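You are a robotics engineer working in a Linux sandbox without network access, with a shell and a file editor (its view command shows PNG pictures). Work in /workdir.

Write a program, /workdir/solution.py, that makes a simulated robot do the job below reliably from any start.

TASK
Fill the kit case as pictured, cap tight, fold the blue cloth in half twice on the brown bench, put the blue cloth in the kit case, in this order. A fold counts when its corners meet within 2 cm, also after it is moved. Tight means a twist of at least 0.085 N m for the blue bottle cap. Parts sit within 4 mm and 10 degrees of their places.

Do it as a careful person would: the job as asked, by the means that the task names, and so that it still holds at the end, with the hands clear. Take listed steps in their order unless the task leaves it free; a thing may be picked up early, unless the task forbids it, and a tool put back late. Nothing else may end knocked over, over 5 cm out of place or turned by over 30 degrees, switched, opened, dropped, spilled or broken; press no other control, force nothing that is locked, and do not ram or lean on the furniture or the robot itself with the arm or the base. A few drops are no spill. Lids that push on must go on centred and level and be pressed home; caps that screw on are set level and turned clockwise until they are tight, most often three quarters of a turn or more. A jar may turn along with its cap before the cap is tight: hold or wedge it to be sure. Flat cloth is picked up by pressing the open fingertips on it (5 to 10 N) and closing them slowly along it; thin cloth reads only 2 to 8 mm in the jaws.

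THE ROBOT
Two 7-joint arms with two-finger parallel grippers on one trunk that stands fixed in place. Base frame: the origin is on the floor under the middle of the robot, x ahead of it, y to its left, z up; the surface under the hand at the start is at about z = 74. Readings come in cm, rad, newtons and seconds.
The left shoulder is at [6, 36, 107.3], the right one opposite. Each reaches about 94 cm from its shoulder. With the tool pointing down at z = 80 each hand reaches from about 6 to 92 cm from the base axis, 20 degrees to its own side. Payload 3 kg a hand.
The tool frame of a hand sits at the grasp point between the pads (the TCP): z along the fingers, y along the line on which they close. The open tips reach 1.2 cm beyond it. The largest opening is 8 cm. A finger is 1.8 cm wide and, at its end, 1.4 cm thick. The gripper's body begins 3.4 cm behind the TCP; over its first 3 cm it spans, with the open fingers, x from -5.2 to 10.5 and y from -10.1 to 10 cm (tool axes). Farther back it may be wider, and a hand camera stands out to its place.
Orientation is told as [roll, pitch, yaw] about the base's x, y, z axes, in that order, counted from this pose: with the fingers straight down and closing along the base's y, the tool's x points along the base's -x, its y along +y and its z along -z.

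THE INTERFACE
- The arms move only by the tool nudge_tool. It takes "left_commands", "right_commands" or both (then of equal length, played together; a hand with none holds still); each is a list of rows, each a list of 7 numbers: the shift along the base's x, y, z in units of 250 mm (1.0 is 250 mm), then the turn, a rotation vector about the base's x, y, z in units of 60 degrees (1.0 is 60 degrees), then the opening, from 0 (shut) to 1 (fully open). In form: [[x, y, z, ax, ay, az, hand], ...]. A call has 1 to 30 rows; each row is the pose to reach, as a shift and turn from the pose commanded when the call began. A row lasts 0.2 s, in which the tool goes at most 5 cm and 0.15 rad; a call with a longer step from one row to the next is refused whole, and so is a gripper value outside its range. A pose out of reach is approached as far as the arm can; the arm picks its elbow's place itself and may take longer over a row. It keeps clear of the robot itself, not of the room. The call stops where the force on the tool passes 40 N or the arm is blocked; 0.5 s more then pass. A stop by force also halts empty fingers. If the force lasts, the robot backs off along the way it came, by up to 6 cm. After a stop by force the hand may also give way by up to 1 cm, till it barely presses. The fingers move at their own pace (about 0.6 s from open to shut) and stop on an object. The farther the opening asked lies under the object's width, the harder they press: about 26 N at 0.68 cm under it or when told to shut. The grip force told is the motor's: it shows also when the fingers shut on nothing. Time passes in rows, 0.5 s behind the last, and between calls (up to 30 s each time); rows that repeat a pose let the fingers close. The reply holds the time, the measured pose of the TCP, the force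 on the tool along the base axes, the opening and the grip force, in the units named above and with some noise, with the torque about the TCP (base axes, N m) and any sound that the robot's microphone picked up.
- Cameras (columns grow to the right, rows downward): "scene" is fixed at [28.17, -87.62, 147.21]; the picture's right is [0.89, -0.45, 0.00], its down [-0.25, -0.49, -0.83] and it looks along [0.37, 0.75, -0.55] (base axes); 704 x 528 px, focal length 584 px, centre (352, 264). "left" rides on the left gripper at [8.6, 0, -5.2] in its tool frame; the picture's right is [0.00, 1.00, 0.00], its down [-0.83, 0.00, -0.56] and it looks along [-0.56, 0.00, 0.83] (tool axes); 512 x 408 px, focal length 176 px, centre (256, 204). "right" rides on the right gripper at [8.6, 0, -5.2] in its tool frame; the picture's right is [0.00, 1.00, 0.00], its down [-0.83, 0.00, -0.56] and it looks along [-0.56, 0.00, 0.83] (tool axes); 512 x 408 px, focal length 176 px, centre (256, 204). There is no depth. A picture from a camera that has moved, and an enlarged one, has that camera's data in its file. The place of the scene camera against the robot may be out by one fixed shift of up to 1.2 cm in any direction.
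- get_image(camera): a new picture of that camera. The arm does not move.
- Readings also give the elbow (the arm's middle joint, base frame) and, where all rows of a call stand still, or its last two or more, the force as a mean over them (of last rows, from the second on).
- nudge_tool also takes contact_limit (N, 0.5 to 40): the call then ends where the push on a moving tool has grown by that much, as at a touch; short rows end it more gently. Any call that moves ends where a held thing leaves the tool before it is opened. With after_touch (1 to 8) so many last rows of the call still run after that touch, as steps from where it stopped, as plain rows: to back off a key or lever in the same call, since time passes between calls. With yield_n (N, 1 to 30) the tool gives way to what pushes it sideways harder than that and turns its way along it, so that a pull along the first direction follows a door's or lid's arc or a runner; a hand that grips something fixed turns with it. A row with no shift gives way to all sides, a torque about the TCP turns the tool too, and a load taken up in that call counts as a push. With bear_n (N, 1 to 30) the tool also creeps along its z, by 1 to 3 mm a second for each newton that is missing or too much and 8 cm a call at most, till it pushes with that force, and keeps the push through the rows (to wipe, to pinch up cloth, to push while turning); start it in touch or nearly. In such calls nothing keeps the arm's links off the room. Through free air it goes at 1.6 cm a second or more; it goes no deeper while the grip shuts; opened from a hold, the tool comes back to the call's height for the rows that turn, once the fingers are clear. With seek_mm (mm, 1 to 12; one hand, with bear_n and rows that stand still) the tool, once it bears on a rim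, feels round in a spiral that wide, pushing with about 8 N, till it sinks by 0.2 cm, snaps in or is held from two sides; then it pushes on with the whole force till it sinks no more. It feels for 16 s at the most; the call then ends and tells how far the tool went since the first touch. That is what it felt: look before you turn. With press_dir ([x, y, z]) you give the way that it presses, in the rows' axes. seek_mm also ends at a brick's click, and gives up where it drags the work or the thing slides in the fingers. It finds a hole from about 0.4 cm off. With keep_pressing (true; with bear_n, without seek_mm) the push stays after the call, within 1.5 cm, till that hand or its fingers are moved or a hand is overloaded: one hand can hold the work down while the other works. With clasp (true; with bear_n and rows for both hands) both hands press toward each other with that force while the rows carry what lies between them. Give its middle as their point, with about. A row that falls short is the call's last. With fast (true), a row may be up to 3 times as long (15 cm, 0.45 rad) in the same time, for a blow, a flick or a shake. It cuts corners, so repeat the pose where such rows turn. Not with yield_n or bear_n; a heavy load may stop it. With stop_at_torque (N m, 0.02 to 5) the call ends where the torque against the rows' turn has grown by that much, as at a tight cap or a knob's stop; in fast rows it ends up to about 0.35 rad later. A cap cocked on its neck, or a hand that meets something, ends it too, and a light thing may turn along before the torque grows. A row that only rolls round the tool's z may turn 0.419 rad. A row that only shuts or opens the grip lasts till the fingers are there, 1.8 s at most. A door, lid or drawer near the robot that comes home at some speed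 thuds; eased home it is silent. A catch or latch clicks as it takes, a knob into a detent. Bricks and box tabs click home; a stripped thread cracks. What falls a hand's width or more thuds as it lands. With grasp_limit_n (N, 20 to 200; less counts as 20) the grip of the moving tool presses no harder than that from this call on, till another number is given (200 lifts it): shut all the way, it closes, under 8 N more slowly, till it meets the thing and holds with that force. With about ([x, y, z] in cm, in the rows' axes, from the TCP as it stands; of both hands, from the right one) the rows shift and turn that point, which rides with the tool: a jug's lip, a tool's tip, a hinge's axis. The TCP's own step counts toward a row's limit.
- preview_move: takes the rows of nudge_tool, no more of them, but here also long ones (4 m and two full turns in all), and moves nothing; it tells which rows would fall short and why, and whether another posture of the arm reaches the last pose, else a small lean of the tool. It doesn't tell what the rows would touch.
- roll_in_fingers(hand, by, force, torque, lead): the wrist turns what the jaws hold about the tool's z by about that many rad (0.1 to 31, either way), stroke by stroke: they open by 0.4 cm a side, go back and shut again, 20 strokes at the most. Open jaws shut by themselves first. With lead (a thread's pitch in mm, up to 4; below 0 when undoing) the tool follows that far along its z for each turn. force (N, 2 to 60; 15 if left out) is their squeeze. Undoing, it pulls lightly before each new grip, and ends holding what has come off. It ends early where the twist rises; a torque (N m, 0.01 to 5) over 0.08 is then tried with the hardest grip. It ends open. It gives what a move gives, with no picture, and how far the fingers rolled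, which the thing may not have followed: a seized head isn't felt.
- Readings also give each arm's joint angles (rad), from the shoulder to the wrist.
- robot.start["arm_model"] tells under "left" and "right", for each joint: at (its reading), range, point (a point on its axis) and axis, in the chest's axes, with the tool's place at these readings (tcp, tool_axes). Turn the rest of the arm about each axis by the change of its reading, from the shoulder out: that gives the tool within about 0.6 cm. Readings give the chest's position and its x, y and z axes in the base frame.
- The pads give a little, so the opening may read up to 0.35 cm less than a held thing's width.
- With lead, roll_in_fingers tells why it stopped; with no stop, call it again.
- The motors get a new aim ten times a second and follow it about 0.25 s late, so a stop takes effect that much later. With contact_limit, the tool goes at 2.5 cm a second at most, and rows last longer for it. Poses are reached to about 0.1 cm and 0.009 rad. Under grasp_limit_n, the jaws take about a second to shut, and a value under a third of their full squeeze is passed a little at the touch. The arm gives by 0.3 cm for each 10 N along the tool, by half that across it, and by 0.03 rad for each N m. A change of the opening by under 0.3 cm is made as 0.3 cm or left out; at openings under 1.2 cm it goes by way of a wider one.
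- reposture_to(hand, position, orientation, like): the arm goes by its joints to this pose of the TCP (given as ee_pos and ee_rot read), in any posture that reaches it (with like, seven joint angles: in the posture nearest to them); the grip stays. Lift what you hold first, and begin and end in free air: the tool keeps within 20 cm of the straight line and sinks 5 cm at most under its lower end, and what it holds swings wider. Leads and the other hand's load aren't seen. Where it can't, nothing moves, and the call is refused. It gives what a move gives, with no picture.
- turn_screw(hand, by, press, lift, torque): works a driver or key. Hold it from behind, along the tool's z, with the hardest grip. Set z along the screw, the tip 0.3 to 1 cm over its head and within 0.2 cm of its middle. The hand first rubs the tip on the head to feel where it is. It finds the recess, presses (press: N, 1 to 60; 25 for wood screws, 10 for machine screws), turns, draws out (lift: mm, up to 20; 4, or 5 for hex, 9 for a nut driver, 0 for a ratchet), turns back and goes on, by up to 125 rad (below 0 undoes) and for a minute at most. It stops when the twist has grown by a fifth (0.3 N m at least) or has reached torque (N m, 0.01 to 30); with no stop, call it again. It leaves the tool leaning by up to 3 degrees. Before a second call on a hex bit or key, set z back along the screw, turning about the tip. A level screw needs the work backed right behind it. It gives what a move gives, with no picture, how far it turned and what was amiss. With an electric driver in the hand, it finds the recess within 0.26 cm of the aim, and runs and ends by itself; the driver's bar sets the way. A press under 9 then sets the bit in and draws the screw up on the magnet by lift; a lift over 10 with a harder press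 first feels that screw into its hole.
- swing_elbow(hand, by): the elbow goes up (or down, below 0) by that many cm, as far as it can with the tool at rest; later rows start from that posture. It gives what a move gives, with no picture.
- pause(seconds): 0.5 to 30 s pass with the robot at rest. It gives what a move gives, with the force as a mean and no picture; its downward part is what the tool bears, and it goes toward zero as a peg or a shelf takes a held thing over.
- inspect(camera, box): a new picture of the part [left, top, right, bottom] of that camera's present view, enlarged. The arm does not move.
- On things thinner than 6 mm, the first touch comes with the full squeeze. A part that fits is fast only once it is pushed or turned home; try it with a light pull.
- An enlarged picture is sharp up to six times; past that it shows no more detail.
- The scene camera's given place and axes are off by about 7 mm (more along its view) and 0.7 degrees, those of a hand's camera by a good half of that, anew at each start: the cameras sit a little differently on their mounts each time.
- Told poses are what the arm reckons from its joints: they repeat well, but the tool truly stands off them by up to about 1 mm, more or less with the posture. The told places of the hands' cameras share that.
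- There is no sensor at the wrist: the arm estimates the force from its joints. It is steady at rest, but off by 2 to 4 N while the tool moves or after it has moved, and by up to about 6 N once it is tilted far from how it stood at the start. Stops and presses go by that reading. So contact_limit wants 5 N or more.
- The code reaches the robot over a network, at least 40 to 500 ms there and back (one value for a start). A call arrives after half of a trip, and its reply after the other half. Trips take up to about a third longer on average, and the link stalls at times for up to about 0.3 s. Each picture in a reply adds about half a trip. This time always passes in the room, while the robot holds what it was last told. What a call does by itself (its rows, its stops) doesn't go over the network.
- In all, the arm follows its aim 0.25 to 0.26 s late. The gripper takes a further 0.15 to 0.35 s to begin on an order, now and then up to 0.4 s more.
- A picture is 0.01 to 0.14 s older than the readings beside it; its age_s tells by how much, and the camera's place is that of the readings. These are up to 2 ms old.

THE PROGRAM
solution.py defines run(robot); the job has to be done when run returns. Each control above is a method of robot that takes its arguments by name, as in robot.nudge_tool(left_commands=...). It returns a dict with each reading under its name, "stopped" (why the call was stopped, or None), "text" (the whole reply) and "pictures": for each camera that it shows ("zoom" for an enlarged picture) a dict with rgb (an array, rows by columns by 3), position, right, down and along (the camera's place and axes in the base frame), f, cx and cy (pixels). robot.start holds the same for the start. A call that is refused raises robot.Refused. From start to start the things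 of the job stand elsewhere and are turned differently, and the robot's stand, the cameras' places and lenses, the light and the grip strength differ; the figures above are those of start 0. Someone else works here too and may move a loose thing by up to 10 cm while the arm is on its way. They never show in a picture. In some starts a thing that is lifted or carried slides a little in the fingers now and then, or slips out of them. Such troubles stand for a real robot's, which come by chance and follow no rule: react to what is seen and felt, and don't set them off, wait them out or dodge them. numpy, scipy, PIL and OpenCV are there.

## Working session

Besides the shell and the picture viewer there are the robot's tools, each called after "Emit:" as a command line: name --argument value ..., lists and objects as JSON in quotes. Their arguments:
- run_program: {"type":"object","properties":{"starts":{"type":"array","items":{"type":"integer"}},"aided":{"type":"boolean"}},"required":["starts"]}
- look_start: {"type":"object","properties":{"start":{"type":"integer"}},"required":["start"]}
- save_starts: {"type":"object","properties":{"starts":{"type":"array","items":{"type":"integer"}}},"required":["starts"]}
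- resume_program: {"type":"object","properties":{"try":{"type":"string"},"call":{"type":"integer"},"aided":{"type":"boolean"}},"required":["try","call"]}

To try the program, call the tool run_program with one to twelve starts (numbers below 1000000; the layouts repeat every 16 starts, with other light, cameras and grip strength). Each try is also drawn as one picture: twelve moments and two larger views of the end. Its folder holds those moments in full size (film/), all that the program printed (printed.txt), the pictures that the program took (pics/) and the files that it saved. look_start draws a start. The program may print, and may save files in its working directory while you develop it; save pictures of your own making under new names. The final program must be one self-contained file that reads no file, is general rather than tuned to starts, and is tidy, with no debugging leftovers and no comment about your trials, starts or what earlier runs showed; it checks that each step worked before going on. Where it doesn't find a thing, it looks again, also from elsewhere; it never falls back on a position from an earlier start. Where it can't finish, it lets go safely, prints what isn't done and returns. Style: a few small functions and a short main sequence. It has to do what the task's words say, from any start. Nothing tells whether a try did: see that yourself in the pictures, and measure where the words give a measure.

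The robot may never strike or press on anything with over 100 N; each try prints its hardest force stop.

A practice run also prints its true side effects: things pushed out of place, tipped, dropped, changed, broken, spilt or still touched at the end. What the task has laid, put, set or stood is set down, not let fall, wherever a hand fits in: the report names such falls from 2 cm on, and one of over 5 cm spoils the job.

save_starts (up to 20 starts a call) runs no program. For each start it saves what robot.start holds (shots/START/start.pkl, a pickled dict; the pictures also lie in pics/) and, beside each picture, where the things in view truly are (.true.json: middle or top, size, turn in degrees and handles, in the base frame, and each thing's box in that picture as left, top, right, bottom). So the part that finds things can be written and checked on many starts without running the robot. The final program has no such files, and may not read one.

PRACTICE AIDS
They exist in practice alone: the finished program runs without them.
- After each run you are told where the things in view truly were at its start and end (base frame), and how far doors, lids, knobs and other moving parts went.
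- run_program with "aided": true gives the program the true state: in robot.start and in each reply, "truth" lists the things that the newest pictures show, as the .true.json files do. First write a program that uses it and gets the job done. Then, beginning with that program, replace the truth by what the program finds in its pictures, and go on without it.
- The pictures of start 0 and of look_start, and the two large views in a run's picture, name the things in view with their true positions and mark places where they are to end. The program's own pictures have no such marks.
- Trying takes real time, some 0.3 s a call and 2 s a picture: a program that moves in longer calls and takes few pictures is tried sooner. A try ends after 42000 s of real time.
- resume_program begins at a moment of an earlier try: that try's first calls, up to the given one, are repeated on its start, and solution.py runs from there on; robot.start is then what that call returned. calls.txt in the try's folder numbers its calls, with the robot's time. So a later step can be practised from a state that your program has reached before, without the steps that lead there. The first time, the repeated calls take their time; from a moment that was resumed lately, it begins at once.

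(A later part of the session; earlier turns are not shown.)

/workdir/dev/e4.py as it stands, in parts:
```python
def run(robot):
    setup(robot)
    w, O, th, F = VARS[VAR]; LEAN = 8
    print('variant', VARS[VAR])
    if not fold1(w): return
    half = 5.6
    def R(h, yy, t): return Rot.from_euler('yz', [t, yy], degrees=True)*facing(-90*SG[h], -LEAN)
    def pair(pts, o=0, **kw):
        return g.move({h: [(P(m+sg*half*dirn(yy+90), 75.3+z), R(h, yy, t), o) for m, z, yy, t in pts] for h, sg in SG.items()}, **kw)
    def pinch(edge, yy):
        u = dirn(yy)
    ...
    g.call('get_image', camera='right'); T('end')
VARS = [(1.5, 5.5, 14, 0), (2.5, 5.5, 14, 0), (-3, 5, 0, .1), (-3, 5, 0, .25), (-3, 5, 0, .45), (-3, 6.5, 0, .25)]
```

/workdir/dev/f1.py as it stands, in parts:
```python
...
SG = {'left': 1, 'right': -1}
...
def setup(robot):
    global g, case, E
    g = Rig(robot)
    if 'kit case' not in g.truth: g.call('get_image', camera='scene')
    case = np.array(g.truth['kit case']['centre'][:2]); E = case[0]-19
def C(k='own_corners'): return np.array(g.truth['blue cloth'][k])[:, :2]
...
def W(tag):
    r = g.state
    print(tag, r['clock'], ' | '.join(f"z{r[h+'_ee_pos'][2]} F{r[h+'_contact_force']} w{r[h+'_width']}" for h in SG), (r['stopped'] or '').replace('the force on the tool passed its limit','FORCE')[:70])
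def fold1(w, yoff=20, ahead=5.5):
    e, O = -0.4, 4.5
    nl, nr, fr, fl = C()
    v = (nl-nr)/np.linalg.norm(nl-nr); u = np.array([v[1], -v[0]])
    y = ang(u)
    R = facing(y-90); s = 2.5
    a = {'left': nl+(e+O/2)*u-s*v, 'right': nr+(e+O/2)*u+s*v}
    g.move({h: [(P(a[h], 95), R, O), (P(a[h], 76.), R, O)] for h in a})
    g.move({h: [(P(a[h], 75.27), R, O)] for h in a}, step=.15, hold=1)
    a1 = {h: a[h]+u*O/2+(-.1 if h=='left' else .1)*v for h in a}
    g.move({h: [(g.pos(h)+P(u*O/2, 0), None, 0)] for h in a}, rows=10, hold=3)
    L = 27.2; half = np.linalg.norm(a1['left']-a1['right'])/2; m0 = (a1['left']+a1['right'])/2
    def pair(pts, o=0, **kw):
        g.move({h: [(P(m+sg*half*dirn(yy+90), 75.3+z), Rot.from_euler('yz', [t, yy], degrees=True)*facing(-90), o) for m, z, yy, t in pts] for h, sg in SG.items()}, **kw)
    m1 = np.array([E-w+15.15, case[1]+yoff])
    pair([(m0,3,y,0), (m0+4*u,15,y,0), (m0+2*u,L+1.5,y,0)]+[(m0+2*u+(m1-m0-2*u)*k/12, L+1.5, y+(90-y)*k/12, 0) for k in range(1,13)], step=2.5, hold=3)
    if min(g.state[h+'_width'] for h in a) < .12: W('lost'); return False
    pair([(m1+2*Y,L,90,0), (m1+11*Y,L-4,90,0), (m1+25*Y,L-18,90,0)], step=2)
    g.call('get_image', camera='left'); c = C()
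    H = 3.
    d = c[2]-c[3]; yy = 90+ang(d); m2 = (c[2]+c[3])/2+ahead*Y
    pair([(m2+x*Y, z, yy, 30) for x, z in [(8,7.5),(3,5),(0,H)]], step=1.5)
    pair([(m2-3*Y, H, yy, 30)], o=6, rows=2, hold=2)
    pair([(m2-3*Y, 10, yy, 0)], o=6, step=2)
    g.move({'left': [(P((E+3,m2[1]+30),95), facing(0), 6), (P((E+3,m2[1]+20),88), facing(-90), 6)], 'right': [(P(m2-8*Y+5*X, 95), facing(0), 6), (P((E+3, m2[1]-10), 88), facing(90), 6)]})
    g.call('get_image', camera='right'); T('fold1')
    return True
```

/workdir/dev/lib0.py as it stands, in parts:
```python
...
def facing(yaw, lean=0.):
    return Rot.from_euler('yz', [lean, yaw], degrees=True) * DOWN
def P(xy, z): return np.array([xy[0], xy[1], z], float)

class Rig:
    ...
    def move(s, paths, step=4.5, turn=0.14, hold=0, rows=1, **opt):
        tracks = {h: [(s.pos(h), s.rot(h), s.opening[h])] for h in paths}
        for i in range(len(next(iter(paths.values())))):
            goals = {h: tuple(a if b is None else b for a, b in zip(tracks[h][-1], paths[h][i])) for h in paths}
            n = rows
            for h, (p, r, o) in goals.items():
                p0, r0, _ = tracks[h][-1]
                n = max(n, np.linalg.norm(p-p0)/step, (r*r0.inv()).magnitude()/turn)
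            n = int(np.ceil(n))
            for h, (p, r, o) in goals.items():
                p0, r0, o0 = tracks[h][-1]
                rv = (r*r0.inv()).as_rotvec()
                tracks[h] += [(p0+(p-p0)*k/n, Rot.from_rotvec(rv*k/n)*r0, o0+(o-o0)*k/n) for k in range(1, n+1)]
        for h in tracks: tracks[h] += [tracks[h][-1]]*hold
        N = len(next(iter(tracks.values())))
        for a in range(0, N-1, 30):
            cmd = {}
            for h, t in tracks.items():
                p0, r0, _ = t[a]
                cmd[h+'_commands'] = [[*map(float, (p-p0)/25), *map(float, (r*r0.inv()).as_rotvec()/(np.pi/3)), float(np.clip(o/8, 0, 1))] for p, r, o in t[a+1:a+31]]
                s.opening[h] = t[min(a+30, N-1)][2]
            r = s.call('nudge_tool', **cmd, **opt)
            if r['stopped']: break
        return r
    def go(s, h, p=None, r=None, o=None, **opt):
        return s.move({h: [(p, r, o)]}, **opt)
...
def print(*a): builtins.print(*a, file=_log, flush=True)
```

Emit:
run_program --starts '[0,16,32,48,64,80]' --aided true

```text
start 0: the program ran to its end; ended at 52 s after 16 calls; force stops 1, the hardest at 49 N; side effects: none; picture: runs/013_start0/film.png
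truly, at the start (base frame, cm): silver dip bottle middle [71.6, 45.4, 77.6], turned 162.0 degrees; red polish pot middle [42.6, 40.7, 76.1], turned 57.0 degrees; round brush middle [70.7, 36.8, 79.2], turned 89.0 degrees; blue bottle cap middle [42.3, 31.1, 74.8], turned 29.0 degrees; white pot lid middle [52.6, 33.1, 74.5], turned 79.0 degrees; blue cloth middle [51.8, 6.5, 74.0], its own corners [[35.5, 21.6, 74.1], [36.8, -8.7, 74.1], [67.1, -8.0, 74.1], [65.9, 22.2, 74.1]], 100% lying open; brown bench top [64.0, 8.0, 74.0], turned -90.0 degrees; kit case top [46.0, -22.0, 74.4], turned -90.0 degrees; brush block middle [70.7, 36.8, 75.2], turned -91.0 degrees; kit case middle [49.0, -22.0, 75.5], turned -90.0 degrees
truly, at the end (base frame, cm): silver dip bottle middle [71.6, 45.4, 77.6], turned 162.0 degrees; red polish pot middle [42.6, 40.7, 76.1], turned 57.0 degrees; round brush middle [70.7, 36.8, 79.2], turned 89.0 degrees; blue bottle cap middle [42.3, 31.1, 74.8], turned 29.0 degrees; white pot lid middle [52.6, 33.1, 74.5], turned 79.0 degrees; blue cloth middle [52.1, 8.0, 74.2], its own corners [[39.4, 24.2, 74.1], [36.8, -5.9, 74.1], [67.0, -6.0, 74.1], [61.9, 23.4, 74.8]], 91% lying open; brown bench top [64.0, 8.0, 74.0], turned -90.0 degrees; kit case top [46.0, -22.0, 74.4], turned -90.0 degrees; brush block middle [70.7, 36.8, 75.2], turned -91.0 degrees; care kit leaflet middle [84.4, -3.9, 87.3], turned -85.0 degrees; kit case middle [49.0, -22.0, 75.5], turned -90.0 degrees

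start 16: the program ran to its end; ended at 65 s after 16 calls; force stops 1, the hardest at 90 N; side effects: none; picture: runs/013_start16/film.png
truly, at the start (base frame, cm): silver dip bottle middle [71.6, 45.4, 77.6], turned 162.0 degrees; red polish pot middle [42.6, 40.7, 76.1], turned 57.0 degrees; round brush middle [70.7, 36.8, 79.2], turned 89.0 degrees; blue bottle cap middle [42.3, 31.1, 74.8], turned 29.0 degrees; white pot lid middle [52.6, 33.1, 74.5], turned 79.0 degrees; blue cloth middle [51.8, 6.5, 74.0], its own corners [[35.5, 21.6, 74.1], [36.8, -8.7, 74.1], [67.1, -8.0, 74.1], [65.9, 22.2, 74.1]], 100% lying open; brown bench top [64.0, 8.0, 74.0], turned -90.0 degrees; kit case top [46.0, -22.0, 74.4], turned -90.0 degrees; care kit leaflet middle [84.4, -3.9, 87.3], turned -85.0 degrees; kit case middle [49.0, -22.0, 75.5], turned -90.0 degrees; brush block middle [70.7, 36.8, 75.2], turned -91.0 degrees
truly, at the end (base frame, cm): silver dip bottle middle [71.6, 45.4, 77.6], turned 162.0 degrees; red polish pot middle [42.6, 40.7, 76.1], turned 57.0 degrees; round brush middle [70.7, 36.8, 79.2], turned 89.0 degrees; blue bottle cap middle [42.3, 31.1, 74.8], turned 29.0 degrees; white pot lid middle [52.6, 33.1, 74.5], turned 79.0 degrees; blue cloth middle [52.9, 7.5, 74.1], its own corners [[38.3, 23.5, 74.1], [37.1, -6.7, 74.1], [67.5, -7.4, 74.1], [66.7, 22.5, 74.1]], 100% lying open; brown bench top [64.0, 8.0, 74.0], turned -90.0 degrees; kit case top [46.0, -22.0, 74.4], turned -90.0 degrees; brush block middle [70.7, 36.8, 75.2], turned -91.0 degrees; care kit leaflet middle [84.4, -3.9, 87.3], turned -85.0 degrees; kit case middle [49.0, -22.0, 75.5], turned -90.0 degrees

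start 32: the program ran to its end; ended at 72 s after 16 calls; force stops 0; side effects: none; picture: runs/013_start32/film.png
truly, at the start (base frame, cm): silver dip bottle middle [71.6, 45.4, 77.6], turned 162.0 degrees; red polish pot middle [42.6, 40.7, 76.1], turned 57.0 degrees; round brush middle [70.7, 36.8, 79.2], turned 89.0 degrees; blue bottle cap middle [42.3, 31.1, 74.8], turned 29.0 degrees; white pot lid middle [52.6, 33.1, 74.5], turned 79.0 degrees; blue cloth middle [51.8, 6.5, 74.0], its own corners [[35.5, 21.6, 74.1], [36.8, -8.7, 74.1], [67.1, -8.0, 74.1], [65.9, 22.2, 74.1]], 100% lying open; brown bench top [64.0, 8.0, 74.0], turned -90.0 degrees; kit case top [46.0, -22.0, 74.4], turned -90.0 degrees; brush block middle [70.7, 36.8, 75.2], turned -91.0 degrees; kit case middle [49.0, -22.0, 75.5], turned -90.0 degrees
truly, at the end (base frame, cm): silver dip bottle middle [71.6, 45.4, 77.6], turned 162.0 degrees; red polish pot middle [42.6, 40.7, 76.1], turned 57.0 degrees; round brush middle [70.7, 36.8, 79.2], turned 89.0 degrees; blue bottle cap middle [42.3, 31.1, 74.8], turned 29.0 degrees; white pot lid middle [52.6, 33.1, 74.5], turned 79.0 degrees; blue cloth middle [50.7, 5.1, 74.1], its own corners [[35.7, 21.2, 74.1], [36.1, -9.0, 74.1], [62.8, -10.2, 74.1], [66.1, 19.2, 74.1]], 98% lying open; brown bench top [64.0, 8.0, 74.0], turned -90.0 degrees; kit case top [46.0, -22.0, 74.4], turned -90.0 degrees; kit case middle [49.0, -22.0, 75.5], turned -90.0 degrees; care kit leaflet middle [84.4, -3.9, 87.3], turned -85.0 degrees; brush block middle [70.7, 36.8, 75.2], turned -91.0 degrees

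start 48: the program ran to its end; ended at 56 s after 16 calls; force stops 1, the hardest at 61 N; side effects: none; picture: runs/013_start48/film.png
truly, at the start (base frame, cm): silver dip bottle middle [71.6, 45.4, 77.6], turned 162.0 degrees; red polish pot middle [42.6, 40.7, 76.1], turned 57.0 degrees; round brush middle [70.7, 36.8, 79.2], turned 89.0 degrees; blue bottle cap middle [42.3, 31.1, 74.8], turned 29.0 degrees; white pot lid middle [52.6, 33.1, 74.5], turned 79.0 degrees; blue cloth middle [51.8, 6.5, 74.0], its own corners [[35.5, 21.6, 74.1], [36.8, -8.7, 74.1], [67.1, -8.0, 74.1], [65.9, 22.2, 74.1]], 100% lying open; brown bench top [64.0, 8.0, 74.0], turned -90.0 degrees; kit case top [46.0, -22.0, 74.4], turned -90.0 degrees; care kit leaflet middle [84.4, -3.9, 87.3], turned -85.0 degrees; brush block middle [70.7, 36.8, 75.2], turned -91.0 degrees; kit case middle [49.0, -22.0, 75.5], turned -90.0 degrees
truly, at the end (base frame, cm): silver dip bottle middle [71.6, 45.4, 77.6], turned 162.0 degrees; red polish pot middle [42.6, 40.7, 76.1], turned 57.0 degrees; round brush middle [70.7, 36.8, 79.2], turned 89.0 degrees; blue bottle cap middle [42.3, 31.1, 74.8], turned 29.0 degrees; white pot lid middle [52.6, 33.1, 74.5], turned 79.0 degrees; blue cloth middle [51.4, 5.9, 74.2], its own corners [[37.4, 21.8, 74.1], [37.0, -8.3, 74.1], [64.0, -8.7, 74.1], [63.8, 20.7, 74.1]], 93% lying open; brown bench top [64.0, 8.0, 74.0], turned -90.0 degrees; kit case top [46.0, -22.0, 74.4], turned -90.0 degrees; kit case middle [49.0, -22.0, 75.5], turned -90.0 degrees; brush block middle [70.7, 36.8, 75.2], turned -91.0 degrees; care kit leaflet middle [84.4, -3.9, 87.3], turned -85.0 degrees

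start 64: the program ran to its end; ended at 58 s after 16 calls; force stops 0; side effects: none; picture: runs/013_start64/film.png
truly, at the start (base frame, cm): silver dip bottle middle [71.6, 45.4, 77.6], turned 162.0 degrees; red polish pot middle [42.6, 40.7, 76.1], turned 57.0 degrees; round brush middle [70.7, 36.8, 79.2], turned 89.0 degrees; blue bottle cap middle [42.3, 31.1, 74.8], turned 29.0 degrees; white pot lid middle [52.6, 33.1, 74.5], turned 79.0 degrees; blue cloth middle [51.8, 6.5, 74.0], its own corners [[35.5, 21.6, 74.1], [36.8, -8.7, 74.1], [67.1, -8.0, 74.1], [65.9, 22.2, 74.1]], 100% lying open; brown bench top [64.0, 8.0, 74.0], turned -90.0 degrees; kit case top [46.0, -22.0, 74.4], turned -90.0 degrees; kit case middle [49.0, -22.0, 75.5], turned -90.0 degrees; care kit leaflet middle [84.4, -3.9, 87.3], turned -85.0 degrees; brush block middle [70.7, 36.8, 75.2], turned -91.0 degrees
truly, at the end (base frame, cm): silver dip bottle middle [71.6, 45.4, 77.6], turned 162.0 degrees; red polish pot middle [42.6, 40.7, 76.1], turned 57.0 degrees; round brush middle [70.7, 36.8, 79.2], turned 89.0 degrees; blue bottle cap middle [42.3, 31.1, 74.8], turned 29.0 degrees; white pot lid middle [52.6, 33.1, 74.5], turned 79.0 degrees; blue cloth middle [50.4, 6.6, 74.2], its own corners [[35.7, 21.2, 74.1], [37.4, -8.5, 74.1], [62.8, -7.4, 74.9], [62.6, 22.0, 74.2]], 90% lying open; brown bench top [64.0, 8.0, 74.0], turned -90.0 degrees; kit case top [46.0, -22.0, 74.4], turned -90.0 degrees; kit case middle [49.0, -22.0, 75.5], turned -90.0 degrees; brush block middle [70.7, 36.8, 75.2], turned -91.0 degrees; care kit leaflet middle [84.4, -3.9, 87.3], turned -85.0 degrees

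start 80: the program ran to its end; ended at 72 s after 16 calls; force stops 2, the hardest at 56 N; side effects: none; picture: runs/013_start80/film.png
truly, at the start (base frame, cm): silver dip bottle middle [71.6, 45.4, 77.6], turned 162.0 degrees; red polish pot middle [42.6, 40.7, 76.1], turned 57.0 degrees; round brush middle [70.7, 36.8, 79.2], turned 89.0 degrees; blue bottle cap middle [42.3, 31.1, 74.8], turned 29.0 degrees; white pot lid middle [52.6, 33.1, 74.5], turned 79.0 degrees; blue cloth middle [51.8, 6.5, 74.0], its own corners [[35.5, 21.6, 74.1], [36.8, -8.7, 74.1], [67.1, -8.0, 74.1], [65.9, 22.2, 74.1]], 100% lying open; brown bench top [64.0, 8.0, 74.0], turned -90.0 degrees; kit case top [46.0, -22.0, 74.4], turned -90.0 degrees; brush block middle [70.7, 36.8, 75.2], turned -91.0 degrees; care kit leaflet middle [84.4, -3.9, 87.3], turned -85.0 degrees; kit case middle [49.0, -22.0, 75.5], turned -90.0 degrees
truly, at the end (base frame, cm): silver dip bottle middle [71.6, 45.4, 77.6], turned 162.0 degrees; red polish pot middle [42.6, 40.7, 76.1], turned 57.0 degrees; round brush middle [70.7, 36.8, 79.2], turned 89.0 degrees; blue bottle cap middle [42.3, 31.1, 74.8], turned 29.0 degrees; white pot lid middle [52.6, 33.1, 74.5], turned 79.0 degrees; blue cloth middle [52.5, 6.1, 74.2], its own corners [[36.7, 20.7, 74.1], [38.8, -9.3, 74.1], [66.5, -7.7, 74.1], [65.1, 21.9, 74.1]], 96% lying open; brown bench top [64.0, 8.0, 74.0], turned -90.0 degrees; kit case top [46.0, -22.0, 74.4], turned -90.0 degrees; kit case middle [49.0, -22.0, 75.5], turned -90.0 degrees; brush block middle [70.7, 36.8, 75.2], turned -91.0 degrees; care kit leaflet middle [84.4, -3.9, 87.3], turned -85.0 degrees
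```

```bash
cd /workdir; cat > dev/logs.sh <<'E'
#!/bin/bash
for d in $(ls -d /workdir/runs/$1_* | sort -t't' -k3 -n); do echo "== ${d##*/}"; grep -E "${2:-.}" $d/log.txt | cut -c1-${3:-170}; done
E
chmod +x dev/logs.sh; dev/logs.sh 013
```

```text
== 013_start0
(['left'], 8)
down 6.1 z75.33 F[0.0, 0.0, 1.7] w4.9 | z107.51 F[-1.7, 0.1, 1.7] w7.99 stopped in row 7 (left hand): FORCE at 49 N (the readings are from aft
shut 11.6 z75.35 F[-0.7, -0.6, 0.9] w0.0 | z107.5 F[-1.3, 0.0, 1.2] w7.99 
down 17.1 z75.34 F[-0.1, -0.7, 2.4] w5.02 | z107.51 F[1.1, -0.3, 0.1] w7.99 
shut 22.0 z75.34 F[-0.8, -0.2, 5.9] w0.19 | z107.51 F[1.1, -0.3, 0.1] w7.99 
down 28.2 z75.33 F[-2.6, 0.5, 5.6] w5.02 | z107.5 F[0.0, 1.1, 0.5] w7.99 
shut 32.6 z75.33 F[-0.3, 0.1, 3.5] w0.19 | z107.5 F[-0.1, 1.1, 0.5] w7.99 
down 39.4 z75.31 F[-1.2, -0.7, 3.1] w4.99 | z107.5 F[-1.3, 1.7, 2.5] w7.99 
shut 49.5 z75.32 F[-0.2, -0.2, 4.3] w0.19 | z107.5 F[-1.4, 1.5, 2.5] w7.99 
== 013_start16
(['left'], 15)
down 5.8 z75.34 F[0.0, 1.1, 3.7] w4.91 | z100.76 F[-0.9, -0.2, 0.6] w8.0 stopped in row 8 (left hand): FORCE at 90 N (the readings are from aft
shut 15.8 z75.38 F[-0.9, 0.4, -1.9] w0.0 | z100.75 F[-0.6, -0.3, 0.3] w8.0 
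down 21.3 z75.34 F[-3.0, 1.1, 15.7] w5.02 | z100.76 F[0.4, 0.0, -0.8] w8.0 
shut 30.8 z75.34 F[-1.9, 0.4, 9.9] w0.59 | z100.76 F[0.3, 0.1, -0.8] w8.0 
down 37.0 z75.34 F[-0.9, 1.7, 9.8] w4.97 | z100.76 F[0.1, 0.2, -0.5] w8.0 
shut 46.4 z75.35 F[-2.0, -0.2, 10.0] w0.5 | z100.77 F[0.0, 0.3, -0.5] w8.0 
down 53.0 z75.37 F[-1.3, 2.1, 11.5] w4.96 | z100.77 F[-0.3, 0.9, -0.6] w8.0 
shut 62.0 z75.37 F[-3.1, -0.3, 10.1] w0.55 | z100.77 F[-0.3, 0.9, -0.4] w8.0 
== 013_start32
(['right'], 15)
down 6.2 z102.18 F[-1.3, 1.6, 1.9] w8.02 | z75.32 F[-3.7, -0.6, 11.9] w5.02 
shut 17.0 z102.18 F[-0.3, -0.6, 2.4] w8.02 | z75.34 F[-1.1, 1.5, 9.5] w0.23 
down 27.8 z102.18 F[0.4, -0.7, 1.2] w8.02 | z75.32 F[-3.2, -0.5, 10.7] w5.02 
shut 33.9 z102.18 F[0.4, -0.7, 1.2] w8.02 | z75.34 F[0.1, 0.5, 8.8] w0.87 
down 40.2 z102.18 F[-1.5, -0.2, 3.0] w8.02 | z75.34 F[-0.2, -0.4, 7.5] w5.02 
shut 50.1 z102.18 F[-1.5, -0.2, 3.0] w8.02 | z75.36 F[-2.3, -1.0, 9.2] w0.19 
down 56.8 z102.17 F[-0.1, 0.0, 0.8] w8.02 | z75.32 F[0.1, -1.1, 9.2] w5.02 
shut 69.0 z102.18 F[0.3, -0.3, 1.0] w8.02 | z75.33 F[-0.4, -1.1, 8.6] w0.19 
== 013_start48
(['left', 'right'], 8)
down 6.4 z75.4 F[0.9, 0.2, 0.8] w4.99 | z75.38 F[0.7, 0.8, -1.8] w4.99 stopped in row 7 (left hand): FORCE at 61 N (the readings are from aft
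shut 16.4 z75.39 F[0.1, 0.9, -0.8] w0.0 | z75.37 F[0.5, 1.0, -0.8] w0.19 
down 22.6 z75.36 F[0.8, -0.1, 5.9] w5.02 | z75.34 F[0.2, -0.3, 4.2] w4.96 
shut 27.0 z75.39 F[2.0, 0.1, -0.2] w0.45 | z75.36 F[0.6, -0.4, 0.7] w0.45 stopped in row 9 (left hand): the held thing left the tool; the comman
down 33.0 z75.39 F[-2.0, 0.0, 7.4] w4.98 | z75.34 F[0.0, 0.1, 5.3] w4.98 
shut 39.3 z75.38 F[0.8, -0.1, 6.5] w0.21 | z75.36 F[0.2, 1.4, 6.2] w0.19 
down 46.2 z75.37 F[-0.9, 0.5, 7.0] w5.02 | z75.32 F[0.2, 0.0, 5.2] w4.99 
shut 52.9 z75.4 F[0.4, 0.4, 5.0] w0.21 | z75.33 F[-1.7, 0.8, 6.5] w0.21 
== 013_start64
(['left', 'right'], 4)
down 5.5 z75.33 F[-0.1, -1.1, 7.8] w4.9 | z75.38 F[-0.3, 0.1, 3.4] w4.9 
shut 11.1 z75.32 F[0.1, -1.8, 7.0] w0.18 | z75.38 F[-0.4, -0.3, 4.2] w0.18 
down 16.5 z75.33 F[-0.1, -2.0, 3.5] w4.97 | z75.37 F[0.4, -1.2, 7.0] w5.0 
shut 20.0 z75.33 F[0.3, -1.1, 4.0] w0.18 | z75.38 F[0.5, 1.1, 6.4] w0.22 
down 30.0 z75.32 F[-0.8, -0.8, 3.2] w5.0 | z75.38 F[0.0, -0.7, 5.2] w5.0 
shut 40.1 z75.32 F[-1.0, -1.2, 4.7] w0.18 | z75.36 F[1.2, -1.2, 4.4] w0.18 
down 45.7 z75.31 F[0.3, -1.4, 1.9] w5.0 | z75.37 F[0.0, -0.6, 4.5] w4.97 
shut 55.4 z75.31 F[0.7, -1.4, 3.5] w0.22 | z75.38 F[1.4, -0.5, 5.4] w0.18 
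== 013_start80
(['left', 'right'], 15)
down 5.9 z75.38 F[1.9, -0.1, 0.7] w5.0 | z75.4 F[0.3, -0.2, 2.6] w5.0 stopped in row 7 (left hand): FORCE at 56 N (the readings are from aft
shut 11.9 z75.37 F[0.2, -0.8, -0.5] w0.0 | z75.4 F[0.7, -0.2, 1.2] w0.19 
down 23.7 z75.35 F[1.1, -0.8, -0.7] w4.05 | z75.37 F[-0.4, -0.9, 1.6] w4.98 stopped in row 8 (left hand): FORCE at 45 N (the readings are from aft
shut 29.4 z75.35 F[0.5, -0.8, -0.1] w0.17 | z75.35 F[-3.0, 0.3, 2.6] w0.0 
down 39.8 z75.34 F[-0.6, 0.5, 11.3] w5.04 | z75.34 F[-1.7, -1.4, 10.9] w5.04 
shut 48.2 z75.34 F[-1.4, -0.6, 11.1] w0.47 | z75.34 F[-1.8, -1.1, 11.2] w0.47 
down 59.2 z75.36 F[-2.7, 1.4, 10.2] w5.04 | z75.36 F[-1.7, 0.0, 9.7] w5.0 
shut 69.1 z75.36 F[-0.8, -0.7, 9.0] w0.51 | z75.37 F[-0.5, 0.7, 10.7] w0.19 
```

```bash
cd /workdir/dev; cat > e5.py <<'E'
def run(robot):
    setup(robot)
    c = C(); print(c.tolist())
    m = c.mean(0)
    inn = lambda p: p+(m-p)*.25
    def press(h, a, tag):
        R = facing(-90*SG[h]) if tag != 'c' else facing(0)
        g.move({h: [(P(a, 88), R, 5), (P(a, 76.), R, 5)]})
        g.move({h: [(P(a, 75.37-.3), R, 5)]}, step=.2, hold=4); W('%s %s %s d%.0f' % (h, tag, a.round(), np.linalg.norm(a-(6, 36*SG[h]))))
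        g.move({h: [(P(a, 88), None, 5)]})
    g.go('left', P((35,55),100))
    for i in (0,1,3): press('right', inn(c[i]), 'c%d' % i)
    press('right', np.array([E+6, case[1]-18]), 'bare')
    for i in (1,0,3,0): press('left', inn(c[i]), 'c%d' % i)
    press('left', np.array([E+5, case[1]+76]), 'bare')
E
cat lib0.py f1.py e5.py > ../solution.py
```

```text
(no output)
```

Emit:
run_program --starts '[0,1,14]' --aided true

```text
start 0: the program ran to its end; ended at 71 s after 28 calls; force stops 2, the hardest at 76 N; side effects: none; picture: runs/014_start0/film.png
truly, at the start (base frame, cm): silver dip bottle middle [71.6, 45.4, 77.6], turned 162.0 degrees; red polish pot middle [42.6, 40.7, 76.1], turned 57.0 degrees; round brush middle [70.7, 36.8, 79.2], turned 89.0 degrees; blue bottle cap middle [42.3, 31.1, 74.8], turned 29.0 degrees; white pot lid middle [52.6, 33.1, 74.5], turned 79.0 degrees; blue cloth middle [51.8, 6.5, 74.0], its own corners [[35.5, 21.6, 74.1], [36.8, -8.7, 74.1], [67.1, -8.0, 74.1], [65.9, 22.2, 74.1]], 100% lying open; brown bench top [64.0, 8.0, 74.0], turned -90.0 degrees; kit case top [46.0, -22.0, 74.4], turned -90.0 degrees; brush block middle [70.7, 36.8, 75.2], turned -91.0 degrees; kit case middle [49.0, -22.0, 75.5], turned -90.0 degrees
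truly, at the end (base frame, cm): silver dip bottle middle [71.6, 45.4, 77.6], turned 162.0 degrees; red polish pot middle [42.6, 40.7, 76.1], turned 57.0 degrees; round brush middle [70.7, 36.8, 79.2], turned 89.0 degrees; blue bottle cap middle [42.3, 31.1, 74.8], turned 29.0 degrees; white pot lid middle [52.6, 33.1, 74.5], turned 79.0 degrees; blue cloth middle [51.7, 6.6, 74.0], its own corners [[35.4, 21.6, 74.1], [36.7, -8.6, 74.1], [67.1, -8.0, 74.1], [65.8, 22.3, 74.1]], 100% lying open; brown bench top [64.0, 8.0, 74.0], turned -90.0 degrees; kit case middle [49.0, -22.0, 75.5], turned -90.0 degrees; brush block middle [70.7, 36.8, 75.2], turned -91.0 degrees

start 1: the program ran to its end; ended at 72 s after 28 calls; force stops 2, the hardest at 81 N; side effects: none; picture: runs/014_start1/film.png
truly, at the start (base frame, cm): silver dip bottle middle [55.4, 30.1, 77.6], turned 78.0 degrees; red polish pot middle [65.5, 22.0, 76.1], turned 85.0 degrees; round brush middle [71.9, 18.4, 79.2], turned 70.0 degrees; blue bottle cap middle [52.2, 22.5, 74.8], turned 43.0 degrees; white pot lid middle [76.3, 31.2, 74.5], turned -166.0 degrees; blue cloth middle [60.6, -1.2, 74.0], its own corners [[44.3, 13.9, 74.1], [45.5, -16.3, 74.1], [75.9, -15.7, 74.1], [74.7, 14.5, 74.1]], 100% lying open; brown bench top [79.0, -2.0, 74.0], turned -90.0 degrees; kit case top [61.0, -32.0, 74.4], turned -90.0 degrees; kit case middle [64.0, -32.0, 75.5], turned -90.0 degrees; brush block middle [71.9, 18.4, 75.2], turned -110.0 degrees
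truly, at the end (base frame, cm): silver dip bottle middle [55.4, 30.1, 77.6], turned 78.0 degrees; red polish pot middle [65.5, 22.0, 76.1], turned 85.0 degrees; round brush middle [71.9, 18.4, 79.2], turned 70.0 degrees; blue bottle cap middle [52.2, 22.5, 74.8], turned 43.0 degrees; white pot lid middle [76.3, 31.2, 74.5], turned -166.0 degrees; blue cloth middle [60.6, -1.2, 74.0], its own corners [[44.3, 13.8, 74.1], [45.5, -16.4, 74.1], [75.9, -15.7, 74.1], [74.6, 14.6, 74.1]], 100% lying open; kit case middle [64.0, -32.0, 75.5], turned -90.0 degrees; brush block middle [71.9, 18.4, 75.2], turned -110.0 degrees

start 14: the program ran to its end; ended at 89 s after 35 calls; force stops 5, the hardest at 108 N; side effects: none; picture: runs/014_start14/film.png
truly, at the start (base frame, cm): silver dip bottle middle [62.7, 29.0, 77.6], turned -15.0 degrees; red polish pot middle [58.5, 36.8, 76.1], turned 177.0 degrees; round brush middle [51.0, 27.1, 79.2], turned 98.0 degrees; blue bottle cap middle [31.4, 29.9, 74.8], turned -59.0 degrees; white pot lid middle [40.1, 24.7, 74.5], turned -43.0 degrees; blue cloth middle [43.3, 0.8, 74.0], its own corners [[28.4, 17.2, 74.1], [27.0, -13.0, 74.1], [57.3, -15.0, 74.1], [58.7, 15.3, 74.1]], 100% lying open; brown bench top [54.0, -2.0, 74.0], turned -90.0 degrees; kit case top [36.0, -32.0, 74.4], turned -90.0 degrees; care kit leaflet middle [70.1, -4.0, 87.3], turned -90.0 degrees; kit case middle [39.0, -32.0, 75.5], turned -90.0 degrees; brush block middle [51.0, 27.1, 75.2], turned -82.0 degrees
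truly, at the end (base frame, cm): silver dip bottle middle [62.7, 29.0, 77.6], turned -15.0 degrees; red polish pot middle [58.5, 36.8, 76.1], turned 177.0 degrees; round brush middle [51.0, 27.1, 79.2], turned 98.0 degrees; blue bottle cap middle [31.4, 29.9, 74.8], turned -59.0 degrees; white pot lid middle [40.1, 24.7, 74.5], turned -43.0 degrees; blue cloth middle [43.2, 0.9, 74.0], its own corners [[28.3, 17.3, 74.1], [26.9, -12.9, 74.1], [57.2, -14.9, 74.1], [58.6, 15.3, 74.1]], 100% lying open; brown bench top [54.0, -2.0, 74.0], turned -90.0 degrees; kit case top [36.0, -32.0, 74.4], turned -90.0 degrees; kit case middle [39.0, -32.0, 75.5], turned -90.0 degrees; brush block middle [51.0, 27.1, 75.2], turned -82.0 degrees
```

```bash
cd /workdir; dev/logs.sh 014
```

```text
== 014_start0
[[35.5, 21.6], [36.8, -8.7], [67.1, -8.0], [65.9, 22.2]]
right c0 [39. 18.] d63 9.1 z99.98 F[0.3, 0.2, 0.6] w7.99 | z75.37 F[-1.2, -1.1, 8.0] w4.92 
right c1 [40. -5.] d46 15.7 z100.05 F[0.0, -0.1, 0.0] w7.99 | z75.36 F[-3.3, -1.4, 16.2] w4.92 
right c3 [62. 18.] d78 22.6 z99.97 F[-0.7, -0.7, 0.5] w7.99 | z75.38 F[-2.2, 0.5, 8.7] w4.9 
right bare [ 36. -40.] d30 31.1 z99.96 F[-1.0, -0.7, 0.3] w7.99 | z75.24 F[-0.3, 2.2, 8.1] w4.9 
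left c1 [40. -5.] d53 39.1 z75.32 F[-1.3, 0.4, 8.0] w4.9 | z87.79 F[-0.4, 0.1, 0.8] w4.9 
left c0 [39. 18.] d38 46.2 z75.37 F[-0.6, 0.2, 0.8] w4.9 | z87.82 F[0.6, 2.4, 1.4] w4.9 stopped in row 8 (left hand): FORCE at 71 N (the readings are from aft
left c3 [62. 18.] d59 54.5 z75.33 F[-2.4, 0.5, 5.7] w4.9 | z87.82 F[0.1, 2.3, 1.6] w4.9 
left c0 [39. 18.] d38 60.8 z75.35 F[-0.6, 1.0, 2.8] w4.9 | z87.82 F[0.9, 1.5, -0.2] w4.9 stopped in row 9 (left hand): FORCE at 76 N (the readings are from aft
left bare [35. 54.] d34 69.2 z75.22 F[-0.1, -0.7, 5.7] w4.9 | z87.82 F[0.4, 0.4, -0.3] w4.9 
== 014_start1
[[44.3, 13.9], [45.5, -16.3], [75.9, -15.7], [74.7, 14.5]]
right c0 [48. 10.] d63 8.8 z100.01 F[0.5, -0.5, 0.6] w8.02 | z75.32 F[1.3, -2.0, 8.3] w5.02 
right c1 [ 49. -12.] d49 15.7 z100.0 F[0.9, -0.7, 0.9] w8.02 | z75.34 F[1.3, 0.6, 5.3] w5.02 
right c3 [71. 11.] d80 22.1 z100.0 F[0.0, -0.3, 0.9] w8.02 | z75.73 F[1.7, -0.3, 1.6] w5.02 
right bare [ 51. -50.] d47 30.9 z100.0 F[-0.5, 0.0, 0.1] w8.02 | z75.24 F[1.7, 2.5, 9.0] w4.98 
left c1 [ 49. -12.] d65 40.1 z75.34 F[-1.7, 1.5, 6.0] w4.9 | z87.77 F[2.1, -1.1, 1.0] w5.02 
left c0 [48. 10.] d50 47.0 z75.33 F[-3.5, 0.0, 8.6] w4.9 | z87.76 F[1.9, -0.7, -0.1] w5.02 
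left c3 [71. 11.] d70 55.7 z77.79 F[-1.0, 0.9, 5.2] w4.9 | z87.75 F[1.5, -0.8, 1.9] w5.02 stopped in row 17 (left hand): FORCE at 40 N (the readings are from af
left c0 [48. 10.] d50 62.5 z75.34 F[-3.1, 1.9, 11.9] w4.9 | z87.76 F[1.5, 0.4, -0.3] w5.02 
left bare [50. 44.] d45 69.9 z75.23 F[-2.5, -1.1, 7.1] w4.9 | z87.74 F[2.2, -0.9, 1.4] w5.02 
== 014_start14
[[28.4, 17.2], [27.0, -13.0], [57.3, -15.0], [58.7, 15.3]]
right c0 [32. 13.] d56 9.3 z100.01 F[-0.1, -0.2, -0.9] w8.0 | z75.37 F[-0.7, -2.8, 5.9] w4.99 
right c1 [31. -9.] d36 16.4 z100.02 F[-0.3, -0.4, 0.2] w8.0 | z75.38 F[0.6, -0.4, 0.0] w4.99 stopped in row 8 (right hand): FORCE at 79 N (the readings are from af
right c3 [55. 12.] d68 26.0 z100.04 F[-0.7, -0.1, 0.6] w8.0 | z76.25 F[-10.1, -2.5, 17.0] w4.99 
right bare [ 26. -50.] d24 46.1 z100.0 F[-0.5, 0.3, -0.1] w8.0 | z81.55 F[-0.9, 0.7, -0.3] w4.99 
left c1 [31. -9.] d52 54.7 z75.35 F[-1.7, 0.4, 6.5] w4.92 | z81.94 F[-0.4, 1.0, -0.7] w4.99 
left c0 [32. 13.] d35 61.0 z75.47 F[0.3, -1.6, 0.9] w4.9 | z81.95 F[0.4, -1.0, -0.3] w4.99 stopped in row 8 (left hand): FORCE at 70 N (the readings are from aft
left c3 [55. 12.] d54 69.4 z75.65 F[-5.5, 0.1, 12.6] w4.9 | z81.95 F[-0.4, -1.1, 0.4] w4.99 
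left c0 [32. 13.] d35 75.5 z75.47 F[0.4, 0.0, -0.1] w4.9 | z81.95 F[1.2, 1.2, 0.0] w4.99 stopped in row 7 (left hand): FORCE at 52 N (the readings are from aft
left bare [25. 44.] d21 88.0 z86.67 F[-0.2, 0.2, 0.2] w4.9 | z81.94 F[-0.1, 0.0, 0.0] w4.99 
```

```bash
cd /workdir/dev; python3 - <<'E'
s=open('lib0.py').read()
s=s.replace("            if r['stopped']: break\n","            if r['stopped']:\n                print('STOP', r['clock'], r['stopped'].replace('the force on the tool passed its limit','FORCE')[:110]); break\n")
open('lib0.py','w').write(s)
s=open('f1.py').read()
s=s.replace("(m1+25*Y,L-18,90,0)","(m1+23.5*Y,L-16.5,90,0)").replace("75.27","75.24")
s=s.replace(", (r['stopped'] or '').replace('the force on the tool passed its limit','FORCE')[:70])",")")
open('f1.py','w').write(s)
s=open('e4.py').read()
s=s.replace("LEAN = 8","LEAN = 3").replace("74.1)","74.05)")
s=s[:s.index('VARS = [(')]+"VARS = [(-3, 5, 0, .05), (-3, 5, 0, .2), (-3, 5, 0, .35), (-3, 6.5, 0, .05), (-3, 6.5, 0, .2), (-3, 6.5, 0, .35)]\n"
open('e4.py','w').write(s)
E
cat lib0.py f1.py e4.py > ../solution.py
```

```text
(no output)
```

Emit:
run_program --starts '[9,25,41,57,73,89]' --aided true

```text
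start 9: the program ran to its end; ended at 45 s after 19 calls; force stops 1, the hardest at 42 N; side effects: silver cloth is still touched; picture: runs/015_start9/film.png
truly, at the start (base frame, cm): silver dip bottle middle [47.3, 23.5, 77.6], turned 160.0 degrees; red polish pot middle [38.3, 24.6, 76.1], turned -163.0 degrees; round brush middle [71.7, 18.7, 79.2], turned 104.0 degrees; blue bottle cap middle [56.7, 24.3, 74.8], turned -17.0 degrees; white pot lid middle [64.1, 21.4, 74.5], turned -71.0 degrees; blue cloth middle [57.1, -3.5, 74.0], its own corners [[39.9, 10.6, 74.1], [43.0, -19.5, 74.1], [73.3, -17.0, 74.1], [70.2, 13.1, 74.1]], 100% lying open; brown bench top [69.0, -2.0, 74.0], turned -90.0 degrees; kit case top [51.0, -32.0, 74.4], turned -90.0 degrees; brush block middle [71.7, 18.7, 75.2], turned -76.0 degrees; kit case middle [54.0, -32.0, 75.5], turned -90.0 degrees; care kit leaflet middle [88.0, 1.1, 87.3], turned -89.0 degrees
truly, at the end (base frame, cm): silver dip bottle middle [47.3, 23.5, 77.6], turned 160.0 degrees; red polish pot middle [38.3, 24.6, 76.1], turned -163.0 degrees; round brush middle [71.7, 18.7, 79.2], turned 104.0 degrees; blue bottle cap middle [56.7, 24.3, 74.8], turned -17.0 degrees; white pot lid middle [64.1, 21.4, 74.5], turned -71.0 degrees; blue cloth middle [35.2, -1.6, 87.0], its own corners [[41.2, 7.6, 83.7], [29.2, -1.7, 69.3], [36.9, -6.9, 75.9], [33.3, -6.3, 102.8]], 16% lying open; brown bench top [69.0, -2.0, 74.0], turned -90.0 degrees; kit case top [51.0, -32.0, 74.4], turned -90.0 degrees

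start 25: the program ran to its end; ended at 51 s after 19 calls; force stops 1, the hardest at 50 N; side effects: silver cloth is still touched; picture: runs/015_start25/film.png
truly, at the start (base frame, cm): silver dip bottle middle [47.3, 23.5, 77.6], turned 160.0 degrees; red polish pot middle [38.3, 24.6, 76.1], turned -163.0 degrees; round brush middle [71.7, 18.7, 79.2], turned 104.0 degrees; blue bottle cap middle [56.7, 24.3, 74.8], turned -17.0 degrees; white pot lid middle [64.1, 21.4, 74.5], turned -71.0 degrees; blue cloth middle [57.1, -3.5, 74.0], its own corners [[39.9, 10.6, 74.1], [43.0, -19.5, 74.1], [73.3, -17.0, 74.1], [70.2, 13.1, 74.1]], 100% lying open; brown bench top [69.0, -2.0, 74.0], turned -90.0 degrees; kit case top [51.0, -32.0, 74.4], turned -90.0 degrees; kit case middle [54.0, -32.0, 75.5], turned -90.0 degrees; brush block middle [71.7, 18.7, 75.2], turned -76.0 degrees; care kit leaflet middle [88.0, 1.1, 87.3], turned -89.0 degrees
truly, at the end (base frame, cm): silver dip bottle middle [47.3, 23.5, 77.6], turned 160.0 degrees; red polish pot middle [38.3, 24.6, 76.1], turned -163.0 degrees; round brush middle [71.7, 18.7, 79.2], turned 104.0 degrees; blue bottle cap middle [56.7, 24.3, 74.8], turned -17.0 degrees; white pot lid middle [64.1, 21.4, 74.5], turned -71.0 degrees; blue cloth middle [36.5, -0.1, 86.4], its own corners [[37.8, 0.0, 105.1], [40.8, 1.2, 77.8], [45.0, -4.3, 74.1], [28.8, -1.0, 81.2]], 13% lying open; brown bench top [69.0, -2.0, 74.0], turned -90.0 degrees; kit case top [51.0, -32.0, 74.4], turned -90.0 degrees

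start 41: the program ran to its end; ended at 42 s after 19 calls; force stops 1, the hardest at 60 N; side effects: none; picture: runs/015_start41/film.png
truly, at the start (base frame, cm): silver dip bottle middle [47.3, 23.5, 77.6], turned 160.0 degrees; red polish pot middle [38.3, 24.6, 76.1], turned -163.0 degrees; round brush middle [71.7, 18.7, 79.2], turned 104.0 degrees; blue bottle cap middle [56.7, 24.3, 74.8], turned -17.0 degrees; white pot lid middle [64.1, 21.4, 74.5], turned -71.0 degrees; blue cloth middle [57.1, -3.5, 74.0], its own corners [[39.9, 10.6, 74.1], [43.0, -19.5, 74.1], [73.3, -17.0, 74.1], [70.2, 13.1, 74.1]], 100% lying open; brown bench top [69.0, -2.0, 74.0], turned -90.0 degrees; kit case top [51.0, -32.0, 74.4], turned -90.0 degrees; kit case middle [54.0, -32.0, 75.5], turned -90.0 degrees; brush block middle [71.7, 18.7, 75.2], turned -76.0 degrees; care kit leaflet middle [88.0, 1.1, 87.3], turned -89.0 degrees
truly, at the end (base frame, cm): silver dip bottle middle [47.3, 23.5, 77.6], turned 160.0 degrees; red polish pot middle [38.3, 24.6, 76.1], turned -163.0 degrees; round brush middle [71.7, 18.7, 79.2], turned 104.0 degrees; blue bottle cap middle [56.7, 24.3, 74.8], turned -17.0 degrees; white pot lid middle [64.1, 21.4, 74.5], turned -71.0 degrees; blue cloth middle [54.7, 0.1, 74.5], its own corners [[40.7, 4.2, 74.7], [68.0, -3.0, 74.2], [68.4, -10.3, 74.1], [38.5, -5.8, 74.1]], 50% lying open; brown bench top [69.0, -2.0, 74.0], turned -90.0 degrees; kit case top [51.0, -32.0, 74.4], turned -90.0 degrees

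start 57: the program ran to its end; ended at 44 s after 19 calls; force stops 0; side effects: silver cloth is still touched; picture: runs/015_start57/film.png
truly, at the start (base frame, cm): silver dip bottle middle [47.3, 23.5, 77.6], turned 160.0 degrees; red polish pot middle [38.3, 24.5, 76.1], turned -163.0 degrees; round brush middle [71.7, 18.7, 79.2], turned 104.0 degrees; blue bottle cap middle [56.7, 24.3, 74.8], turned -17.0 degrees; white pot lid middle [64.1, 21.4, 74.5], turned -71.0 degrees; blue cloth middle [57.1, -3.5, 74.0], its own corners [[39.9, 10.6, 74.1], [43.0, -19.5, 74.1], [73.3, -17.0, 74.1], [70.2, 13.1, 74.1]], 100% lying open; brown bench top [69.0, -2.0, 74.0], turned -90.0 degrees; kit case top [51.0, -32.0, 74.4], turned -90.0 degrees; kit case middle [54.0, -32.0, 75.5], turned -90.0 degrees; brush block middle [71.7, 18.7, 75.2], turned -76.0 degrees; care kit leaflet middle [88.0, 1.0, 87.3], turned -89.0 degrees
truly, at the end (base frame, cm): silver dip bottle middle [47.3, 23.5, 77.6], turned 160.0 degrees; red polish pot middle [38.3, 24.5, 76.1], turned -163.0 degrees; round brush middle [71.7, 18.7, 79.2], turned 104.0 degrees; blue bottle cap middle [56.7, 24.3, 74.8], turned -17.0 degrees; white pot lid middle [64.1, 21.4, 74.5], turned -71.0 degrees; blue cloth middle [36.2, 1.1, 87.6], its own corners [[32.4, 2.6, 103.0], [36.4, 6.5, 76.1], [34.6, -5.6, 74.1], [33.9, 9.7, 89.1]], 12% lying open; brown bench top [69.0, -2.0, 74.0], turned -90.0 degrees; kit case top [51.0, -32.0, 74.4], turned -90.0 degrees

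start 73: the program ran to its end; ended at 40 s after 19 calls; force stops 1, the hardest at 40 N; side effects: none; picture: runs/015_start73/film.png
truly, at the start (base frame, cm): silver dip bottle middle [47.3, 23.5, 77.6], turned 160.0 degrees; red polish pot middle [38.3, 24.6, 76.1], turned -163.0 degrees; round brush middle [71.7, 18.7, 79.2], turned 104.0 degrees; blue bottle cap middle [56.7, 24.3, 74.8], turned -17.0 degrees; white pot lid middle [64.1, 21.4, 74.5], turned -71.0 degrees; blue cloth middle [57.1, -3.5, 74.0], its own corners [[39.9, 10.6, 74.1], [43.0, -19.5, 74.1], [73.3, -17.0, 74.1], [70.2, 13.1, 74.1]], 100% lying open; brown bench top [69.0, -2.0, 74.0], turned -90.0 degrees; kit case top [51.0, -32.0, 74.4], turned -90.0 degrees; brush block middle [71.7, 18.7, 75.2], turned -76.0 degrees; kit case middle [54.0, -32.0, 75.5], turned -90.0 degrees
truly, at the end (base frame, cm): silver dip bottle middle [47.3, 23.5, 77.6], turned 160.0 degrees; red polish pot middle [38.3, 24.6, 76.1], turned -163.0 degrees; round brush middle [71.7, 18.7, 79.2], turned 104.0 degrees; blue bottle cap middle [56.7, 24.3, 74.8], turned -17.0 degrees; white pot lid middle [64.1, 21.4, 74.5], turned -71.0 degrees; blue cloth middle [54.1, -0.7, 74.6], its own corners [[38.8, -2.2, 74.3], [68.1, -2.3, 75.7], [68.7, -10.3, 74.1], [38.5, -7.5, 74.1]], 51% lying open; brown bench top [69.0, -2.0, 74.0], turned -90.0 degrees; kit case top [51.0, -32.0, 74.4], turned -90.0 degrees

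start 89: the program ran to its end; ended at 42 s after 19 calls; force stops 1, the hardest at 49 N; side effects: silver cloth is still touched; picture: runs/015_start89/film.png
truly, at the start (base frame, cm): silver dip bottle middle [47.3, 23.5, 77.6], turned 160.0 degrees; red polish pot middle [38.3, 24.5, 76.1], turned -163.0 degrees; round brush middle [71.7, 18.7, 79.2], turned 104.0 degrees; blue bottle cap middle [56.7, 24.3, 74.8], turned -17.0 degrees; white pot lid middle [64.1, 21.4, 74.5], turned -71.0 degrees; blue cloth middle [57.1, -3.5, 74.0], its own corners [[39.9, 10.6, 74.1], [43.0, -19.5, 74.1], [73.3, -17.0, 74.1], [70.2, 13.1, 74.1]], 100% lying open; brown bench top [69.0, -2.0, 74.0], turned -90.0 degrees; kit case top [51.0, -32.0, 74.4], turned -90.0 degrees; brush block middle [71.7, 18.7, 75.2], turned -76.0 degrees; kit case middle [54.0, -32.0, 75.5], turned -90.0 degrees; care kit leaflet middle [88.0, 1.0, 87.3], turned -89.0 degrees
truly, at the end (base frame, cm): silver dip bottle middle [47.3, 23.5, 77.6], turned 160.0 degrees; red polish pot middle [38.3, 24.5, 76.1], turned -163.0 degrees; round brush middle [71.7, 18.7, 79.2], turned 104.0 degrees; blue bottle cap middle [56.7, 24.3, 74.8], turned -17.0 degrees; white pot lid middle [64.1, 21.4, 74.5], turned -71.0 degrees; blue cloth middle [41.0, -5.7, 81.7], its own corners [[35.9, -3.3, 101.9], [48.6, -1.0, 75.7], [55.7, -6.7, 74.1], [27.6, -15.6, 77.1]], 31% lying open; brown bench top [69.0, -2.0, 74.0], turned -90.0 degrees; kit case top [51.0, -32.0, 74.4], turned -90.0 degrees
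```

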